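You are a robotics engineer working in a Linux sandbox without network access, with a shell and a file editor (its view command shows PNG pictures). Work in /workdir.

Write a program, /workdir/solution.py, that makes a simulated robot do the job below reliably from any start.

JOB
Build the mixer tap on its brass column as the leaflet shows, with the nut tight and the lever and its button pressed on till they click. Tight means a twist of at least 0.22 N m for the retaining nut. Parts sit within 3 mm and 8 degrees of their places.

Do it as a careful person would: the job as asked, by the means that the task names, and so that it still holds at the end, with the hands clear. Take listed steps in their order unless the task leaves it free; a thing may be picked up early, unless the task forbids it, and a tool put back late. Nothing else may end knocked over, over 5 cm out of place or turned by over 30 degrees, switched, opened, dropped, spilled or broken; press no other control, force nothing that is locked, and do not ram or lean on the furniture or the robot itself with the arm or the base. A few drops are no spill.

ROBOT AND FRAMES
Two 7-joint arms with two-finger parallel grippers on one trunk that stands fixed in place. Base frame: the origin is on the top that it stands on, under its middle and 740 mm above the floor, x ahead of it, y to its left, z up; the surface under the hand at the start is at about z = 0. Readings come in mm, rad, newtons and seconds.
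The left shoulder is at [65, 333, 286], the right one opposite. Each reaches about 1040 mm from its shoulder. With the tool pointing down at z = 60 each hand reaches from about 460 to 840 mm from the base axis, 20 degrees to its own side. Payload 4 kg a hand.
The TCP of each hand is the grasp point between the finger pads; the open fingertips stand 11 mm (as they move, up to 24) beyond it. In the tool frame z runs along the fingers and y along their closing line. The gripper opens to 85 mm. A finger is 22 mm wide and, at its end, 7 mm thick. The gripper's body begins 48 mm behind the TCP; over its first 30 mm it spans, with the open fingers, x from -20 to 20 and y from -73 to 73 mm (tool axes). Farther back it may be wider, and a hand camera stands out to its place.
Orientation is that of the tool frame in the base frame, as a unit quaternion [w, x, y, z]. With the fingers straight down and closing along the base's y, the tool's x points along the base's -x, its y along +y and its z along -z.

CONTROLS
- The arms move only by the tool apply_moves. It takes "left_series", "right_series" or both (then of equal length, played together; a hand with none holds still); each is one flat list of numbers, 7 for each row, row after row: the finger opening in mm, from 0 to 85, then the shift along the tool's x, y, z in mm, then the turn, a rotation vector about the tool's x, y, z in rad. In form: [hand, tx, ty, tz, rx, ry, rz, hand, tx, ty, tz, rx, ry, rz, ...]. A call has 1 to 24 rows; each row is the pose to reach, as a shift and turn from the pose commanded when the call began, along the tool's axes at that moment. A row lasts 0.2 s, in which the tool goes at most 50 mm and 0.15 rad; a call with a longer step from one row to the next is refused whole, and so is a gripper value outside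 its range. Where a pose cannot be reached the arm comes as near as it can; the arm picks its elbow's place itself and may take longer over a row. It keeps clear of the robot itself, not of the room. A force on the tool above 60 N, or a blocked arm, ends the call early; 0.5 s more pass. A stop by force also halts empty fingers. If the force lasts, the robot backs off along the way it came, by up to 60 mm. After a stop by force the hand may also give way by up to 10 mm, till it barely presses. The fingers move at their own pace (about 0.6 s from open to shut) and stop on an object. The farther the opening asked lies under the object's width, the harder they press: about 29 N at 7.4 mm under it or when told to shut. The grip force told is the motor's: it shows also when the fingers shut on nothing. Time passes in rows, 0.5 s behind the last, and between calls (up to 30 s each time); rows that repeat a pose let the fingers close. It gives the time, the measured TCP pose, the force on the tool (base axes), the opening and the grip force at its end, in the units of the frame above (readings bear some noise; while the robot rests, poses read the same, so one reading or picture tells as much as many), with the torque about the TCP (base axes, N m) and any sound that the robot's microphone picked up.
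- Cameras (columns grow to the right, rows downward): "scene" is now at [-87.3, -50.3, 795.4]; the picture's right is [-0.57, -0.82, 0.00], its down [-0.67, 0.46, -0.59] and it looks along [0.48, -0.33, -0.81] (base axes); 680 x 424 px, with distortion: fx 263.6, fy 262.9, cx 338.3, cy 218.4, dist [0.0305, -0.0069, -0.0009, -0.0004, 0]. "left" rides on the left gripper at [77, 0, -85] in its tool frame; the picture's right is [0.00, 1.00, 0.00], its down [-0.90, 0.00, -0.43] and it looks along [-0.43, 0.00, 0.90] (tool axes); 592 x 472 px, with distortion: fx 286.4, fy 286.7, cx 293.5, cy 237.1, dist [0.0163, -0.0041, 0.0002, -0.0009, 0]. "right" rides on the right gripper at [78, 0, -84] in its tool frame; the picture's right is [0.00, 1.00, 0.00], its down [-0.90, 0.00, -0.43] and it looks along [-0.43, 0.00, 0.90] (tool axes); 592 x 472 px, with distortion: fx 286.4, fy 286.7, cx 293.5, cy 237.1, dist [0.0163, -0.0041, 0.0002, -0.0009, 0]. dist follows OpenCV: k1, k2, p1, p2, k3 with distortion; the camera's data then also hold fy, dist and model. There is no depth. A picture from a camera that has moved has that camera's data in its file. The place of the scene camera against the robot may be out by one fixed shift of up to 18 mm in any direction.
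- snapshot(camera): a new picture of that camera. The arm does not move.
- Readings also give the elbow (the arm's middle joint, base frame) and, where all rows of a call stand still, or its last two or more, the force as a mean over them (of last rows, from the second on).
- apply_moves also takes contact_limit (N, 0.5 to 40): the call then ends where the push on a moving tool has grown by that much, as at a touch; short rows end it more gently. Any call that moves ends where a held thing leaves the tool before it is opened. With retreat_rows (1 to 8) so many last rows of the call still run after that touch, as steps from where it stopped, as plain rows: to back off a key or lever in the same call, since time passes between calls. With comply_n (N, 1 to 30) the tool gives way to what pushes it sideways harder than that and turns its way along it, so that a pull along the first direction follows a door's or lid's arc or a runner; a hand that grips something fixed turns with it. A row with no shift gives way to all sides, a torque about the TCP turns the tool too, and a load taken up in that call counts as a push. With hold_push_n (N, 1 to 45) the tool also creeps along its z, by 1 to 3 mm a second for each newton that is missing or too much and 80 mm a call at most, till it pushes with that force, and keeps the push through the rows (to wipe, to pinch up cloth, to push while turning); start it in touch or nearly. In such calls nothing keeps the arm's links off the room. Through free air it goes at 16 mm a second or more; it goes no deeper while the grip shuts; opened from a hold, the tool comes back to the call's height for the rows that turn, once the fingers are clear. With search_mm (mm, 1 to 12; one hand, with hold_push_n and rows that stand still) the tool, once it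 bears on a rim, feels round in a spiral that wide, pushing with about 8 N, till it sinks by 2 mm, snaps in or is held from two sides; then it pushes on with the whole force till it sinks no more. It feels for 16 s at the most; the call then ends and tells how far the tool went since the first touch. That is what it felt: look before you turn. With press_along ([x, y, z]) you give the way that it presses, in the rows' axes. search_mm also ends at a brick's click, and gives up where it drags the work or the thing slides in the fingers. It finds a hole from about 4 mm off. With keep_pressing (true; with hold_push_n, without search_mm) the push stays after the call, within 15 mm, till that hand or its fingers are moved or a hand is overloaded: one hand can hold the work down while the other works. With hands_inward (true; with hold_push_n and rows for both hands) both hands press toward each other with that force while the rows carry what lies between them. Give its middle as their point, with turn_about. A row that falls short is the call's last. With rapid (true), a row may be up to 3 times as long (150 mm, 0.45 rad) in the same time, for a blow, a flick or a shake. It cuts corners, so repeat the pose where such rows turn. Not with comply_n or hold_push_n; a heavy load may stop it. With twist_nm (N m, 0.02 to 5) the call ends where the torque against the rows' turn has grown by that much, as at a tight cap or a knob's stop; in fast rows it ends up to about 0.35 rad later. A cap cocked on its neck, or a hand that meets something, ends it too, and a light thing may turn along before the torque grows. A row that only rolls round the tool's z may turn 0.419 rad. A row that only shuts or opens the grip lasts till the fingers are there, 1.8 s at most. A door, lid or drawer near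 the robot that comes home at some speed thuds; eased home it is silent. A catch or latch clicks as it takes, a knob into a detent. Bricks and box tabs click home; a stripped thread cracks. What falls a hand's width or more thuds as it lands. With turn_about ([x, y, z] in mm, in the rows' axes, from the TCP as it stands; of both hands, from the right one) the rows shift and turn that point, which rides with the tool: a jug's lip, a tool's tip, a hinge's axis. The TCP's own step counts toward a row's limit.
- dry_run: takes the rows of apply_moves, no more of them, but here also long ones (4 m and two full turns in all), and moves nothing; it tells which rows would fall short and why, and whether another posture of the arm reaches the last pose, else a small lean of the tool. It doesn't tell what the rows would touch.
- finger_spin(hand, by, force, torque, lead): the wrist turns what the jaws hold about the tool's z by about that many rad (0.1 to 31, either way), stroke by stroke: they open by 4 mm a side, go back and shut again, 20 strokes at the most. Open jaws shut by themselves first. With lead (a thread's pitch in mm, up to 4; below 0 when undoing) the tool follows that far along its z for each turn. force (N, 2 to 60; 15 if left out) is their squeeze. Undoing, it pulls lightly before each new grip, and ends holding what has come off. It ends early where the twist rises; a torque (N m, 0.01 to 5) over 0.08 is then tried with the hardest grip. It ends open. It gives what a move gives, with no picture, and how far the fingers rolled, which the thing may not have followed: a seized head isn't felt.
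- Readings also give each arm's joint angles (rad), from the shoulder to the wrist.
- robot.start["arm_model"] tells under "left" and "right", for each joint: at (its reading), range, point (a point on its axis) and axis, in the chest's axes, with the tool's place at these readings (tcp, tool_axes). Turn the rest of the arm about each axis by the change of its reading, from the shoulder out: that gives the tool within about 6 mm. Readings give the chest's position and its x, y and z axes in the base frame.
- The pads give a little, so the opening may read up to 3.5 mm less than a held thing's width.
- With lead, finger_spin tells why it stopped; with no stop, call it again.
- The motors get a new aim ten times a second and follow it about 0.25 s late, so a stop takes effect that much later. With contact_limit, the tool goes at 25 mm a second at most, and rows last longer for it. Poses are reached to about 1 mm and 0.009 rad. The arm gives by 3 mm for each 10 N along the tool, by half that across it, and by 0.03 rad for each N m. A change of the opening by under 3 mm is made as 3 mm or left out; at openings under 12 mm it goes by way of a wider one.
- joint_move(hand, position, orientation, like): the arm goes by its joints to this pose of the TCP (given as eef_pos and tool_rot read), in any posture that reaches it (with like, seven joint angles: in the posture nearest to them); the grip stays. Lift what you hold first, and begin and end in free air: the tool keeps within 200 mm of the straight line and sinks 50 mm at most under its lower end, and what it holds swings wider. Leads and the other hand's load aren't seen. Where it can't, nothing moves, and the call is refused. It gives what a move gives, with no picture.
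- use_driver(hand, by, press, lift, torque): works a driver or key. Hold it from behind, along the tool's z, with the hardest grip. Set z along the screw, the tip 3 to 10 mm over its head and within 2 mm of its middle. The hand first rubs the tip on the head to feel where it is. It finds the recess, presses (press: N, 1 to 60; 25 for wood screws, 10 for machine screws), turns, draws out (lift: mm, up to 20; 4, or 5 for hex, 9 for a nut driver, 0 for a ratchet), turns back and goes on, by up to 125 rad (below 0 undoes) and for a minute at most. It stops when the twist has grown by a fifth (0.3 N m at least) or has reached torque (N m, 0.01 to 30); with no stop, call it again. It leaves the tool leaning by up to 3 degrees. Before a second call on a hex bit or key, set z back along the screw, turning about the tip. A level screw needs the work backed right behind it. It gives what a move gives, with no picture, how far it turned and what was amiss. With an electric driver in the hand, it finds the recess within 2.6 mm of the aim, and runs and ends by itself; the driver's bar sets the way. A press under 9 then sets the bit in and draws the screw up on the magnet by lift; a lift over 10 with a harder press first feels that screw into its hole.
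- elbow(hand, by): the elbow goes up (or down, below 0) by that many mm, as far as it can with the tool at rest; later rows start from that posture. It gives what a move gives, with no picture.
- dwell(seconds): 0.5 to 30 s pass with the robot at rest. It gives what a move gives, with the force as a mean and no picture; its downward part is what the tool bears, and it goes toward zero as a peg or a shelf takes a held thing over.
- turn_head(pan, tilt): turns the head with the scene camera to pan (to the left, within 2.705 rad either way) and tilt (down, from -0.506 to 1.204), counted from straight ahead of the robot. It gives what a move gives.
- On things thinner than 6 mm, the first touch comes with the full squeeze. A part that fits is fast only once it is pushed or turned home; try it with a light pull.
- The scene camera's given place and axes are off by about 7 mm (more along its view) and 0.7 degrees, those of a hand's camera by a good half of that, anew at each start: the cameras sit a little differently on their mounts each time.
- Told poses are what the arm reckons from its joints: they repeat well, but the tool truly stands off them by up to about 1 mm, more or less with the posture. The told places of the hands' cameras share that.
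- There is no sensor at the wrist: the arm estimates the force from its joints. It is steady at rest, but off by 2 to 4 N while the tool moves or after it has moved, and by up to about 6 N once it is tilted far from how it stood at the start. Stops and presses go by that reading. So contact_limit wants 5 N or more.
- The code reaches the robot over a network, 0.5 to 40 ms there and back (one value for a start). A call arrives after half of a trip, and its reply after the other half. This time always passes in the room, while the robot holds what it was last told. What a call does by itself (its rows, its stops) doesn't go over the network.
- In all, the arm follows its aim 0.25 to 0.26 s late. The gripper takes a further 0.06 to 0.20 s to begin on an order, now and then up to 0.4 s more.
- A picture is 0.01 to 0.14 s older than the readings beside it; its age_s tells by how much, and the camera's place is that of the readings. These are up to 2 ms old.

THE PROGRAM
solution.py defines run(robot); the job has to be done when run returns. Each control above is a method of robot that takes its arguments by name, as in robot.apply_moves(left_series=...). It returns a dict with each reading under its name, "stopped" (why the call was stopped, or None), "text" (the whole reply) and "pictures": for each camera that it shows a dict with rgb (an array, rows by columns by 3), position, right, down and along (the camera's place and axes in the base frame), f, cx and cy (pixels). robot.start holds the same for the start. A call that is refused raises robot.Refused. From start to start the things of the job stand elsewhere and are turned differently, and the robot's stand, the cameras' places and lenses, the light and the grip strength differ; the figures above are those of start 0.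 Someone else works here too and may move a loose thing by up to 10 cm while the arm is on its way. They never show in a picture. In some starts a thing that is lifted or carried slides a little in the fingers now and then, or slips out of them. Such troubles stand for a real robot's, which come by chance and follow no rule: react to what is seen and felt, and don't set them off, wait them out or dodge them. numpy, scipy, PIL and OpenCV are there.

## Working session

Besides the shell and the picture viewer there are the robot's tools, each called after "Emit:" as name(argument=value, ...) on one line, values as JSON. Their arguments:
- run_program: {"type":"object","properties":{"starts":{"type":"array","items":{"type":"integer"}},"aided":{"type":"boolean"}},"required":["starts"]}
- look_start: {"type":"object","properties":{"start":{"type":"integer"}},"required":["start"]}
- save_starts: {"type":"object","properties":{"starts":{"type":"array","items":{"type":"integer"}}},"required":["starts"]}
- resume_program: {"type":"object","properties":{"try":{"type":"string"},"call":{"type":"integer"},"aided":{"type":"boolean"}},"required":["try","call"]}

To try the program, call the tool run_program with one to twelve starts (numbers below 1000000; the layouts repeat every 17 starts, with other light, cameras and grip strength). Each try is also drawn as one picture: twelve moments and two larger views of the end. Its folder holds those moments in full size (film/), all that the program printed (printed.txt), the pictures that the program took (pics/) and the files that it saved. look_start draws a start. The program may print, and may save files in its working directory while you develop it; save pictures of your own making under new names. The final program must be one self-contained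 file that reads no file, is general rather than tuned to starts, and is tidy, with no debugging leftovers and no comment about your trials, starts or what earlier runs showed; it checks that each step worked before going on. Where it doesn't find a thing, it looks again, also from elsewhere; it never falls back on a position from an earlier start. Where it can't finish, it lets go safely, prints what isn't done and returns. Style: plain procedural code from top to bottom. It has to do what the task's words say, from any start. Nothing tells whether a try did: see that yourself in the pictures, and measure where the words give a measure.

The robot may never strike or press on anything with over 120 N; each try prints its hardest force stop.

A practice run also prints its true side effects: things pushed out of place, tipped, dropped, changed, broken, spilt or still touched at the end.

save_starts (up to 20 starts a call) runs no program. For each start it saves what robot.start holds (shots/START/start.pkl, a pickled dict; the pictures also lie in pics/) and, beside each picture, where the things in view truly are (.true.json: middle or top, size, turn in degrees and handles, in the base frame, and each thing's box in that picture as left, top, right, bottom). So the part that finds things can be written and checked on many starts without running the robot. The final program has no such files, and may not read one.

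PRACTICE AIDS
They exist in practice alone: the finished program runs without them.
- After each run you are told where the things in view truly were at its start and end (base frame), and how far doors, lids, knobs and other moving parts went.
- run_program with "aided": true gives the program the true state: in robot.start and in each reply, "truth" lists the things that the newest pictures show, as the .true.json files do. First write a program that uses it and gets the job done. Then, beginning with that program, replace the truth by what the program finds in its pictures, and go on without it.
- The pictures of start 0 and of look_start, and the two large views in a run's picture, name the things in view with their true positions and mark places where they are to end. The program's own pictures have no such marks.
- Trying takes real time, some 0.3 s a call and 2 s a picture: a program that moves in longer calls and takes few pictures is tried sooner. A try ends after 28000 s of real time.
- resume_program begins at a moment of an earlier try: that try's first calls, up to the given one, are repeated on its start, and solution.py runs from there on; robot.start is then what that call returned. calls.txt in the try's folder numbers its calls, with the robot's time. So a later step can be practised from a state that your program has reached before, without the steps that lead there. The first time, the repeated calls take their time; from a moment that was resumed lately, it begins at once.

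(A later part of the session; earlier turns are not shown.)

```bash
cd /workdir && sed -n 1,55p src/d_cam.py; cat src/e_fit.py src/f_plate.py | grep -v '#DBG'
```

```text
# ---------------------------------------------------------------- cameras

CAMERA_PLACE, CAMERA_TILT = np.array([77.0, 0.0, -84.6]), 0.445     # of a hand's camera, in the tool frame


def as_view(camera, picture):
    """A picture with all that is needed to measure in it."""
    view = View(camera=camera, rgb=np.asarray(picture["rgb"]), dist=np.array(picture["dist"], float),
                told=(np.array(picture["position"], float),
                      np.column_stack([picture["right"], picture["down"], picture["along"]])),
                lens=np.array([[picture["f"], 0, picture["cx"]], [0, picture["fy"], picture["cy"]], [0, 0, 1.0]]))
    if camera in HANDS:
        view["tool"], view["width"] = pose(camera), state["reply"][camera + "_width"]
    note(view) #DBG
    return view


def look(camera):
    return as_view(camera, call("snapshot", camera=camera)["pictures"][camera])


def camera_pose(view, mount=None):
    """The told place and axes of the camera, corrected by how it sits on its mount."""
    mount = state["mount"][view["camera"]] if mount is None else mount
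    position, axes = view["told"]
    return position - state["offset"][view["camera"]] + axes @ mount[:3], axes @ turn(mount[3:])


def told_offset(views):
    """The steady shift between the told places of a hand's camera and the told poses of its tool."""
    slope = np.vstack([np.hstack([np.eye(3), view["told"][1]]) for view in views] + [0.02 * np.eye(6)])
    shifts = [view["told"][0] - view["tool"][0] - view["tool"][1] @ CAMERA_PLACE for view in views] + [np.zeros(6)]
    return np.linalg.lstsq(slope, np.concatenate(shifts), rcond=None)[0][:3]


def project(view, points, mount=None):
    """The pixels at which a view shows these points."""
    position, axes = camera_pose(view, mount)
    local = (np.asarray(points, float) - position) @ axes
    depth = np.maximum(local[..., 2], 1e-3)
    x, y = np.clip(local[..., 0] / depth, -2, 2), np.clip(local[..., 1] / depth, -2, 2)
    k1, k2, p1, p2 = view["dist"][:4]
    r2 = x * x + y * y
    gain = 1 + k1 * r2 + k2 * r2 * r2
    u = x * gain + 2 * p1 * x * y + p2 * (r2 + 2 * x * x)
    v = y * gain + 2 * p2 * x * y + p1 * (r2 + 2 * y * y)
    lens = view["lens"]
    return np.stack([lens[0, 0] * u + lens[0, 2], lens[1, 1] * v + lens[1, 2]], axis=-1)


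def sample(image, pixels):
    """The image's values between its pixels; zero outside it."""
    shape = pixels.shape[:-1]

# ---------------------------------------------------------------- fitting outlines to pictures
# An outline is an array with a row for each edge point: the point, the edge's direction, and the change of colour
# (in the layers of shades) that is expected across the edge, from its right side to its left.

def edge_rows(points, directions, change):
    points = np.asarray(points, float)
    change = np.pad(unit(change), (0, 5 - len(change)))
    return np.hstack([points, np.broadcast_to(directions, points.shape), np.tile(change, (len(points), 1))])


def circle(radius, height, change, middle=(0, 0), count=48):
    """A level circle; change is the colour inside it less that outside it."""
    angles = np.arange(count) * 2 * np.pi / count
    cos, sin = np.cos(angles), np.sin(angles)
    points = np.column_stack([middle[0] + radius * cos, middle[1] + radius * sin, np.full(count, height)])
    return edge_rows(points, np.column_stack([-sin, cos, 0 * cos]), change)


def stroke(start, end, change, count=8):
    return edge_rows(np.linspace(start, end, count), unit(np.subtract(end, start)), change)


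def flanks(eye, start, end, radius, change, count=8):
    """The two outer edges of a round bar as the eye sees them; change is the bar's colour less that beside it."""
    start, end = np.array(start, float), np.array(end, float)
    along = unit(end - start)
    toward = eye - start - along * ((eye - start) @ along)
    near = min(radius / max(np.linalg.norm(toward), 1e-9), 1.0)
    toward = unit(toward + 1e-9)
    forth, aside = radius * near * toward, radius * np.sqrt(1 - near ** 2) * np.cross(along, toward)
    return np.vstack([stroke(start + forth + aside, end + forth + aside, change, count),
                      stroke(end + forth - aside, start + forth - aside, change, count)])


def drum(eye, radius, low, high, change):
    """The silhouette of a cylinder about the z axis."""
    top, bottom = circle(radius, high, change), circle(radius, low, change)
    top[:, 3:6] *= np.sign(eye[2] - high)
    bottom[:, 3:6] *= np.sign(eye[2] - low)
    near = top[:, :2] @ eye[:2] > radius ** 2
    rows = [top[near != (eye[2] > high)], bottom[near != (eye[2] < low)]]
    count = int(np.hypot(*eye[:2]) / np.linalg.norm(eye) * (high - low) / 2.5)
    if near.any() and count > 1:
        rows.append(flanks(eye, (0, 0, low), (0, 0, high), radius, change, count))
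    return np.vstack(rows)


def behind(points, eye, radius, low, high):
    """Which points an upright cylinder about the z axis hides from the eye."""
    along = eye - points
    climb = np.where(np.abs(along[:, 2]) < 1e-6, 1e-6, along[:, 2])
    first, last = np.sort([(low - points[:, 2]) / climb, (high - points[:, 2]) / climb], axis=0)
    first, last = np.maximum(first, 0), np.minimum(last, 1)
    nearest = -np.sum(points[:, :2] * along[:, :2], axis=1) / np.maximum(np.sum(along[:, :2] ** 2, axis=1), 1e-9)
    gap = np.linalg.norm(points[:, :2] + along[:, :2] * np.clip(nearest, first, last)[:, None], axis=1)
    return (last > first + 1e-6) & (gap < radius)


@lru_cache(7)
def shades(view):
    """The picture, scaled so that the bench reads 1 in each colour, and two more layers: how grey and blue it is."""
    _, red, blue = colours(view).transpose(2, 0, 1)
    grey = np.clip(red / 0.17, 0, 1) * np.clip((blue + 0.2) / 0.15, 0, 1) * np.clip((0.42 - red) / 0.12, 0, 1)
    level, red, blue = view["bench"]
    bench = np.exp(level - (red + blue) / 3 + np.float32([red, 0, blue]))
    layers = np.dstack([(view["rgb"] + np.float32(6)) / bench, 0.5 * grey, 0.5 * likeness(view, BLUE)])
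    return cv2.GaussianBlur(layers, (0, 0), 0.8)


def left_of(pixels, ahead):
    """Unit vectors across an edge in the picture, toward its left side."""
    along = ahead - pixels
    along /= np.maximum(np.linalg.norm(along, axis=-1, keepdims=True), 1e-9)
    return np.stack([along[..., 1], -along[..., 0]], axis=-1)


def find_edges(view, pixels, normals, change, reach):
    """For each edge point, the offset along its normal of the best edge within reach, and that edge's strength."""
    offsets = np.arange(-reach - 1.5, reach + 1.6, 0.5)
    profile = sample(shades(view), pixels[:, None] + normals[:, None] * offsets[None, :, None])
    strength = np.maximum(np.sum((profile[:, 4:] - profile[:, :-4]) * change[:, None], axis=-1), 0)
    offsets = offsets[2:-2]
    is_top = (strength[:, 1:-1] >= strength[:, :-2]) & (strength[:, 1:-1] > strength[:, 2:])
    liking = np.sqrt(strength[:, 1:-1]) * is_top * np.exp(-0.5 * (offsets[1:-1] / reach) ** 2)
    rows, best = np.arange(len(pixels)), liking.argmax(axis=1) + 1
    before, top, after = strength[rows, best - 1], strength[rows, best], strength[rows, best + 1]
    fraction = np.clip(0.5 * (after - before) / np.maximum(2 * top - before - after, 1e-6), -0.5, 0.5)
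    return offsets[best] + 0.5 * fraction, top * (liking.max(axis=1) > 0)


def fit(views, outline, placed, guess, reaches, prior=None):
    """Fits numbers so that an outline lies on the edges in the pictures.

    placed(numbers, view) gives the outline's position and axes and the camera's mount; outline(eye) gives the edges
    seen from a place in the outline's own frame. Returns the numbers and the share of edge points that were met.
    """
    numbers = np.array(guess, float)

    def pixels_of(values, view, points):
        position, axes, mount = placed(values, view)
        return project(view, position + points @ axes.T, mount)

    def misses(values):
        parts = [weight * np.sum((pixels_of(values, view, points) - found) * normals, axis=1)
                 for view, points, found, normals, weight in edges]
        return np.concatenate(parts)

    for reach in reaches:
        edges = []
        for view in views:
            position, axes, mount = placed(numbers, view)
            rows = outline(axes.T @ (camera_pose(view, mount)[0] - position))
            rows = rows[in_sight(view, position + rows[:, :3] @ axes.T)]
            if len(rows):
                pixels = pixels_of(numbers, view, rows[:, :3])
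                normals = left_of(pixels, pixels_of(numbers, view, rows[:, :3] + 0.1 * rows[:, 3:6]))
                offsets, strength = find_edges(view, pixels, normals, rows[:, 6:], reach)
                weight = np.clip((strength - 0.04) / 0.12, 0, 1)
                edges.append((view, rows[:, :3], pixels + normals * offsets[:, None], normals, weight))
        if sum(len(edge[1]) for edge in edges) < 12:
            return numbers, 0.0
        for _ in range(4):
            miss = misses(numbers)
            trust = 1 / (1 + (miss / max(0.4, reach / 4)) ** 2)
            slope = np.column_stack([(misses(numbers + 1e-4 * step) - miss) / 1e-4 for step in np.eye(len(numbers))])
            stiffness = 1e-6 + (0 if prior is None else 1 / np.square(prior)) * np.ones(len(numbers))
            numbers -= np.linalg.solve(slope.T @ (trust[:, None] * slope) + np.diag(stiffness),
                                       slope.T @ (trust * miss) + stiffness * (numbers - guess))
    weight = np.concatenate([edge[4] for edge in edges])
    return numbers, float(np.mean((np.abs(misses(numbers)) < 0.9 * weight) & (weight > 0.2)))


# ---------------------------------------------------------------- the plate with the column

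PLATE_TOP, DOT_SPAN = 20.0, 54.0


def shifted(image, x, y, pitch):
    """A map of the bench, read x and y mm farther on."""
    return np.roll(image, (-round(x / pitch), -round(y / pitch)), (0, 1))


def spot_plate(view):
    """Score (up to 3), middle and yaw of the best red dot, blue dot and dark triangle on wood."""
    points = ground((150, 620), (-1000, 700), 2.5, PLATE_TOP)
    flat = sample(colours(view), project(view, points)) * in_sight(view, points)[..., None]
    inner = cv2.GaussianBlur(flat, (0, 0), 1.5)
    around = np.median([shifted(inner, *(16 * heading(a)[:2]), 2.5) for a in np.arange(10) * np.pi / 5], axis=0)
    spots = inner - around
    on_wood = (around[..., 1] > 0.22) & (around[..., 2] < -0.08)
    wood = ((inner[..., 1] > 0.22) & (inner[..., 2] < -0.08)).astype(np.float32)
    marks = [spots[..., 1] / 0.45, np.minimum(spots[..., 2] / 0.5, -spots[..., 1] / 0.2), -spots[..., 0] / 0.3]
    marks = [cv2.GaussianBlur(cv2.dilate(np.clip(mark * on_wood, 0, 1), np.ones((3, 3), np.uint8)), (0, 0), 0.7)
             for mark in marks]
    best = (0.0, None, None)
    for yaw in np.radians(np.arange(-180, 180, 3)):
        frame = turn(yaw * UP)[:2, :2]
        score = sum(shifted(mark, *(frame @ at), 2.5)
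                    for mark, at in zip(marks, ([0, DOT_SPAN], [0, -DOT_SPAN], [-42, 0])))
        score *= sum(shifted(wood, *(frame @ [x, y]), 2.5) for x in (-28, 28) for y in (-62, -40, 40, 62)) / 8
        if score.max() > best[0]:
            best = (float(score.max()), points[np.unravel_index(score.argmax(), score.shape)], float(yaw))
    return best


def plate_outline(eye):
    """The dots, the triangle and the screws, in the plate's frame."""
    corners = [(-51.45, 0, 0), (-37.56, -7.2, 0), (-37.56, 7.2, 0)]
    rows = [circle(8.75, 0, (0, -1, -0.2), (0, DOT_SPAN), 24), circle(8.75, 0, (-1, -0.3, 0.8), (0, -DOT_SPAN), 24)]
    rows += [stroke(corners[i], corners[i - 2], (-1, -0.6, -0.2))[2:-2] for i in range(3)]
    rows += [circle(3.66, 0.7, (0, 0.4, 1), (x, y), 12) for x in (-48, 48) for y in (-68, 68)]
    rows = np.vstack(rows)
    return rows[~behind(rows[:, :3], eye, 25, 0, 82)]


def fit_plate(views, middle, yaw, mount):
    """The plate's middle and yaw, the camera's mount, and the share of the marks' edges that were met."""
    def placed(numbers, _):
        return np.array([numbers[0], numbers[1], PLATE_TOP]), turn(numbers[2] * UP), numbers[3:]

    numbers, met = fit(views, plate_outline, placed, [middle[0], middle[1], yaw, *mount],
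                       (12, 8, 5, 3, 2), [300, 300, 30, 15, 15, 15, 0.06, 0.06, 0.06])
    return np.array([numbers[0], numbers[1], 0.0]), numbers[2], numbers[3:], met
```

```bash
cd /workdir && grep -v '#DBG' src/i_find.py; cat mkfinal.py
```

```text
# ---------------------------------------------------------------- looking round

def in_the_open(eye, points):
    """Which points the eye sees past the robot's posts, the plate, the tap and the leaflet."""
    parts = np.linspace(0.03, 1, 24).reshape((-1,) + (1,) * points.ndim)
    return gaps(points + parts * (eye - points)).min(axis=0) > 0


def in_frame(tool, points, margin):
    """Which points a hand's camera has in its picture, over the fingers and with this margin, from this tool pose."""
    up, aside, along = ((points - tool[0] - tool[1] @ CAMERA_PLACE) @ tool[1] @ turn([0, -CAMERA_TILT, 0])).T
    return (np.abs(aside) < along - margin) & (up < 0.8 * along - margin) & (up > margin - 0.15 * along)


def good_for_looking(hand, tool):
    balls = hand_balls(85)
    return (strain(hand, *tool) < 6 and (balls_at(balls, [tool])[..., 2] - balls[:, 3]).min() > LOOSE_TOP
            and clearance(balls, [tool]) > 20 and posture(hand, *tool) is not None)


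def vantages(points, distance, others):
    """Hands and poses from which a camera looks down on these points from about this far, unlike the other views."""
    options, rays = [], [unit(points.mean(axis=0) - camera_pose(view)[0]) for view in others]
    yaws, leans, rows = np.arange(16) * np.pi / 8, (-0.5, -0.3, -0.12, 0, 0.2, 0.45), (-0.46, -0.33, -0.1)
    for hand, yaw, lean, row, far in product(state["column"], yaws, leans, rows, (1, 1.3)):
        axes = down(yaw, lean)
        ray = axes @ turn([0, -CAMERA_TILT - np.arctan(row), 0]) @ UP
        eye = points.mean(axis=0) * [1, 1, 0] - ray * distance * far
        tool = (eye - axes @ CAMERA_PLACE, axes)
        cost = (6 * np.arccos(-ray[2]) + 0.5 * abs(lean) + 4 * (far - 1) + abs(row + 0.33) + strain(hand, *tool)
                + 0.1 * np.linalg.norm(rotvec(pose(hand)[1].T @ axes)) + 0.3 * state["parked"][hand])
        if cost < 14:
            cost += sum(3 for other in state["poor eyes"] if np.linalg.norm(other - eye) < 60)
            cost += 25 * (1 - in_the_open(eye, points).mean()) + 10 * (1 - in_frame(tool, points, 22).mean())
            cost += sum(11 * max(1.1 - np.arccos(min(ray @ other, 1)), 0) for other in rays)
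            options.append((cost, hand, tool))
    return ((hand, tool) for _, hand, tool in sorted(options, key=FIRST) if good_for_looking(hand, tool))


def look_from(hand, tool):
    """A picture from this pose, or None if the arm cannot get there."""
    try:
        if abs(joints(hand)[2]) > 1.3:
            park(hand)
        travel(hand, *tool, 85)
    except Trouble as trouble:
        print("Looking from elsewhere, since %s." % trouble)
        return None
    return look(hand)


def look_at(points, distance, others=()):
    """A picture of these points from a hand's camera, or None if no arm can give one."""
    for hand, tool in islice(vantages(points, distance, others), 5):
        view = look_from(hand, tool)
        if view:
            return view
    return None


def bench_area():
    return (-80, state["plate"][0] + 240), (state["plate"][1] - 580, state["plate"][1] + 600)


def survey(height):
    """Takes new pictures with the hands at this height, till all of the bench has been seen from well above."""
    points = ground(*bench_area(), 30, 10).reshape(-1, 3)
    points = points[gaps(points) > 15]
    options = []
    for hand, azimuth, radius, roll, lean in product(state["column"], np.linspace(-1.4, 1.4, 9), (220, 320, 420),
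                                                     (-2.1, -1, 0, 1, 2.1), (-0.3, 0, 0.3)):
        tool = (shoulder(hand) * [1, 1, 0] + radius * heading(azimuth) + height * UP, down(azimuth + roll, lean))
        if strain(hand, *tool) < 1.5 and good_for_looking(hand, tool):
            eye = tool[0] + tool[1] @ CAMERA_PLACE
            steep = np.clip(2.2 - 1.6 * np.linalg.norm((points - eye)[:, :2], axis=1) / eye[2], 0, 1)
            options.append((hand, azimuth, tool, in_frame(tool, points, 50) * steep * in_the_open(eye, points)))
    seen, chosen = np.zeros(len(points)), []
    while options:
        best = max(options, key=lambda option: np.maximum(option[3] - seen, 0).sum())
        if np.maximum(best[3] - seen, 0).sum() < 8:
            break
        seen = np.maximum(seen, best[3])
        chosen.append(best)
    views = [look_from(hand, tool) for hand, _, tool, _ in sorted(chosen, key=lambda option: option[:2])]
    state["views"], state["doubts"] = [view for view in views if view], []
    state.setdefault("first views", state["views"][:])


def bare(view):
    """Per pixel, 0 or 1: whether it shows the bench itself."""
    if "bare" not in view:
        red, blue = colours(view)[..., 1], colours(view)[..., 2]
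        mask = (red > -0.2) & (red < 0.09) & (blue > -0.35) & (blue < 0.12)
        view["bare"] = cv2.erode(cv2.medianBlur(mask.astype(np.uint8), 3), np.ones((3, 3), np.uint8))
    return view["bare"]


def seen_empty(views, points):
    """Which points some view sees the bench through."""
    empty = np.zeros(points.shape[:-1], bool)
    for view in views:
        empty |= in_sight(view, points) & (sample(bare(view), project(view, points)) > 0.5)
    return empty


def find_leaflet(views):
    """The block of the leaflet that stands behind the plate."""
    best = (-np.inf, None)
    local = ground((30, 280), (-420, 420), 4, 0)
    for yaw in bearing(-state["front"][:, 0]) + np.arange(-0.2, 0.21, 0.025):
        points = state["plate"] + local @ turn(yaw * UP).T
        filled = 1 - seen_empty(views, points).astype(np.float32)
        wide, short = cv2.blur(filled, (105, 5)), cv2.blur(filled, (9, 5))
        score = shifted(wide, 12, 0, 4) - shifted(wide, -12, 0, 4)
        score -= (shifted(short, 12, 235, 4) + shifted(short, 12, -235, 4)) / 4
        score[:7], score[-6:], score[:, :65], score[:, -65:] = -1, -1, -1, -1
        if score.max() > best[0]:
            best = (score.max(), leaflet_block(points[np.unravel_index(score.argmax(), score.shape)], yaw, 215))
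    return best[1]


def clutter(views, middle, own=(), pitch=3):
    """A function that tells how far balls within 50 pitches of a place are from all that lies there but own balls."""
    levels = np.arange(3, LOOSE_TOP, 7)
    points = middle * [1, 1, 0] + pitch * ground((-50, 50), (-50, 50), 1, 0)
    others = np.ones(points.shape[:2], bool)
    for ball in own:
        others &= np.linalg.norm(points[..., :2] - ball[:2], axis=-1) > ball[3] + 4
    filled = np.array([others & ~seen_empty(views, points + level * UP) for level in levels])
    filled = np.logical_or.accumulate(filled[::-1])[::-1]
    room = pitch * np.minimum([cv2.distanceTransform(np.uint8(~layer), cv2.DIST_L2, 5) for layer in filled], 99)

    def gap(middles, radii):
        cell = np.clip(np.round((middles[..., :2] - points[0, 0, :2]) / pitch).astype(int), 0, 99)
        level = np.round((middles[..., 2] - 0.7 * radii - 6) / 7).astype(int)
        found = room[np.clip(level, 0, len(levels) - 1), cell[..., 0], cell[..., 1]] - radii
        return np.where(level < len(levels), np.minimum(found, 99), 99)

    return gap


# ---------------------------------------------------------------- finding a part

def faces(name):
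    """The round faces by which a part shows on the bench, each with the ways in which it may then lie."""
    if name != "spout":
        return [(PARTS[name]["face"], [(np.zeros(3), np.eye(3))])]
    tipped = turn([0, SPOUT_TIP, 0])
    sides = [turn([0, 0.12, 0]) @ turn([side * 1.42, 0, 0]) for side in (1, -1)]
    return [((22.7, 27.3, 48), [(UP * z - tipped @ (42 * UP), tipped) for z in (47, 52)]),
            ((0, 25, 33), [(UP * 29 - axes @ (21 * UP), axes) for axes in sides])]


def pointing(name, view, position, axes):
    """How well the view shows the part's tube, handle or lug where this pose has it."""
    if name == "cartridge":
        points = np.array([np.outer((19, 20, 21), heading(angle)) + 29 * UP for angle in (-0.06, 0.06, -0.36, 0.36)])
        eye = axes.T @ (camera_pose(view)[0] - position)
        if any(behind(points[:2, 2], eye, *body).any() for body in ((17.5, 0, 36), (13, 0, 47), (7, 0, 70))):
            return 0.0
        grey = sample(likeness(view, GREY), project(view, position + points @ axes.T))
        return float(grey[:2].mean(axis=0).max() - grey[2:].mean(axis=1).max())
    inside = np.linspace(*(TUBE if name == "spout" else HANDLE), 12)
    across = axes.T @ unit(np.cross(UP, axes @ (inside[-1] - inside[0])))
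    values = []
    for points in (inside, np.vstack([inside + 18 * across, inside - 18 * across])):
        points = position + points @ axes.T
        values.append(sample(likeness(view, GREY), project(view, points))[in_sight(view, points)])
    if len(values[0]) < 6 or not len(values[1]):
        return 0.0
    return float((values[0].mean() + np.percentile(values[0], 15)) / 2 - values[1].mean())


def upright_at(numbers, _):
    return numbers, np.eye(3), None


def measure(name, views, position, axes, freedom, reaches=(6, 4, 2)):
    """Fits a part's pose; freedom is how far it may shift and turn. Adds the share of its edges that was met."""
    def placed(numbers, _):
        return position + numbers[:3], turn(numbers[3:]) @ axes, None

    numbers, met = fit(views, lambda eye: outline_of(name, eye), placed, np.zeros(6), reaches, freedom)
    return (*placed(numbers, None)[:2], met)


def lying_freedom(name):
    if name == "spout":
        return [30, 30, 2, 0.02, 0.02, 0.3]
    return [30, 30, 0.1, 1e-4, 1e-4, 0.3 if name in KEYED else 1e-4]


def sightings(name, view, x_range, y_range):
    """Score, position and axes for each place in this view that looks like the part."""
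    found = []
    for face, lies in faces(name):
        for score, place in spot(view, PARTS[name]["tint"], face, x_range, y_range):
            if gaps(place + (PLATE_TOP + 12) * UP) < 8 or not in_the_open(camera_pose(view)[0], place + 45 * UP):
                continue
            if name == "cartridge":
                place, _ = fit([view], lambda eye: outline_of(name, eye, False), upright_at, place, (12, 8, 5, 3),
                               [30, 30, 0.01])
            fits = []
            for shift, axes in lies:
                poses = [(place + turn(yaw * UP) @ shift, turn(yaw * UP) @ axes)
                         for yaw in np.arange(120 if name in KEYED else 1) * np.pi / 60]
                marks = [pointing(name, view, *each) if name in KEYED else score for each in poses]
                reaches = (8, 5, 3, 2) if name == "spout" else (5, 3, 2)
                position, axes, met = measure(name, [view], *poses[np.argmax(marks)], lying_freedom(name), reaches)
                fits.append((np.sqrt(score * max(*marks, 0.1)) * met, position, axes))
            found.append(max(fits, key=FIRST))
    return sorted(found, key=FIRST, reverse=True)


def leads(name, views):
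    """Where these views show the part, the likeliest first, but for places that have been ruled out."""
    found = []
    for view in views:
        if name not in view:
            view[name] = sightings(name, view, *bench_area())
        found += [each for each in view[name] if each[0] > 0.1 and not ruled_out(name, each[1])]
    return sorted(found, key=FIRST, reverse=True)


def doubt(name, position, weight=1.0):
    """Notes that the part (with None: any part) seems not to lie here; doubts that add up to 1 rule the place out."""
    state["doubts"].append((name, position, weight))


def ruled_out(name, position):
    return sum(weight for other, place, weight in state["doubts"]
               if other in (name, None) and np.hypot(*(position - place)[:2]) < 22) >= 1


def landmarks(name, frame):
    """Points of a part in this pose that a camera has to see to measure it."""
    _, outer, height = PARTS[name]["face"]
    points = [(outer + 5) * heading(angle) + height * UP for angle in np.arange(12) * np.pi / 6] + [height * UP]
    if name in ("spout", "lever"):
        points += list(np.linspace(*(TUBE if name == "spout" else HANDLE), 8))
    if name == "spout":
        points += [(172, 0, 45), (161, 0, 28), (0, 0, 0)]
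    return frame[0] + np.array(points) @ frame[1].T


def inspect(name, position, axes):
    """Looks straight down at a place. Gives the pose of the part that lies there and the view, or None."""
    distance, least = (310, 0.15) if name == "spout" else (210, 0.25)
    for _ in range(3):
        view = look_at(landmarks(name, (position, axes)), distance)
        if view is None:
            return None
        state["views"].append(view)
        found = sightings(name, view, *[(middle - 160, middle + 160) for middle in position[:2]])
        found = [each for each in found if each[0] > least and not ruled_out(name, each[1])]
        if not found:
            state["poor eyes"].append(camera_pose(view)[0])
            return None
        _, place, axes = max(found, key=lambda each: each[0] - np.linalg.norm(each[1] - position) / 400)
        if np.hypot(*(place - position)[:2]) < 20:
            return (place, axes), view
        position = place
    return None


def band_width(view, middle):
    """How wide the light band of a ring looks, whose top face has its middle here."""
    radii = np.arange(17, 34, 0.25)
    spokes = middle + np.array([np.outer(radii, heading(angle)) for angle in np.arange(48) * np.pi / 24])
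    slope = np.gradient(sample(shades(view), project(view, spokes))[..., :4] @ unit(LIGHTER), axis=1)
    widths = radii[slope.argmin(axis=1)] - radii[slope.argmax(axis=1)]
    return np.where(in_sight(view, spokes).all(axis=1), widths, 5.8).mean()


def footness(views, position):
    """Above zero for the foot ring, which is tall and narrow and mirrors the bench; below for a matt glide ring."""
    rims = np.vstack([circle(22.6, 0, DARKER), circle(28, 0, LIGHTER)])
    middle, _ = fit(views, lambda _: rims, upright_at, position + 9.3 * UP, (6, 3, 2))
    toward = bearing(camera_pose(views[-1])[0] - middle)
    wall = [middle - 22.6 * heading(toward + angle) - 4 * UP for angle in np.linspace(-0.7, 0.7, 15)]
    redness = np.median(sample(colours(views[-1]), project(views[-1], wall))[:, 1])
    signs = [middle[2] - 9.7, (0.01 - redness) / 0.05] + [(5.82 - band_width(view, middle)) / 0.3 for view in views]
    return float(np.clip(signs, -2, 2).sum())
import glob,re,ast,sys
s=''.join(open(f).read() for f in sorted(glob.glob('/workdir/src/[a-s]_*.py')))
s=''.join(l for l in s.splitlines(True) if not l.rstrip().endswith('#DBG'))
s=re.sub(r'\n{4,}','\n\n\n',s).rstrip()+'\n'
open(sys.argv[1] if len(sys.argv)>1 else '/workdir/final.py','w').write(s)
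t=ast.parse(s)
defs={}
for n in t.body:
    if isinstance(n,(ast.FunctionDef,ast.ClassDef)): defs.setdefault(n.name,[]).append(n.lineno)
    if isinstance(n,ast.Assign):
        for x in ast.walk(n):
            if isinstance(x,ast.Name) and isinstance(x.ctx,ast.Store): defs.setdefault(x.id,[]).append(n.lineno)
    if isinstance(n,(ast.Import,ast.ImportFrom)):
        for a in n.names: defs.setdefault((a.asname or a.name),[]).append(n.lineno)
used={x.id for x in ast.walk(t) if isinstance(x,ast.Name) and isinstance(x.ctx,ast.Load)}
print('unused',[k for k in defs if k not in used],'twice',[k for k,v in defs.items() if len(v)>1])
import builtins
for f in t.body:
    if isinstance(f,ast.FunctionDef):
        st={x.id for x in ast.walk(f) if isinstance(x,ast.Name) and isinstance(x.ctx,ast.Store)}|{a.arg for x in ast.walk(f) if isinstance(x,ast.arguments) for a in x.args+[y for y in (x.vararg,x.kwarg) if y]}|{x.name for x in ast.walk(f) if isinstance(x,(ast.FunctionDef,ast.ExceptHandler)) and x is not f}
        ld={x.id for x in ast.walk(f) if isinstance(x,ast.Name) and isinstance(x.ctx,ast.Load)}
        if st-ld-{'_'}: print('unused local',f.name,st-ld-{'_'})
        if ld-st-set(defs)-set(dir(builtins)): print('UNDEFINED',f.name,ld-st-set(defs)-set(dir(builtins)))
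        if st&set(defs): print('shadow',f.name,st&set(defs))
L=s.splitlines()
print(len(L),'lines; long:',[i+1 for i,l in enumerate(L) if len(l)>120])
```

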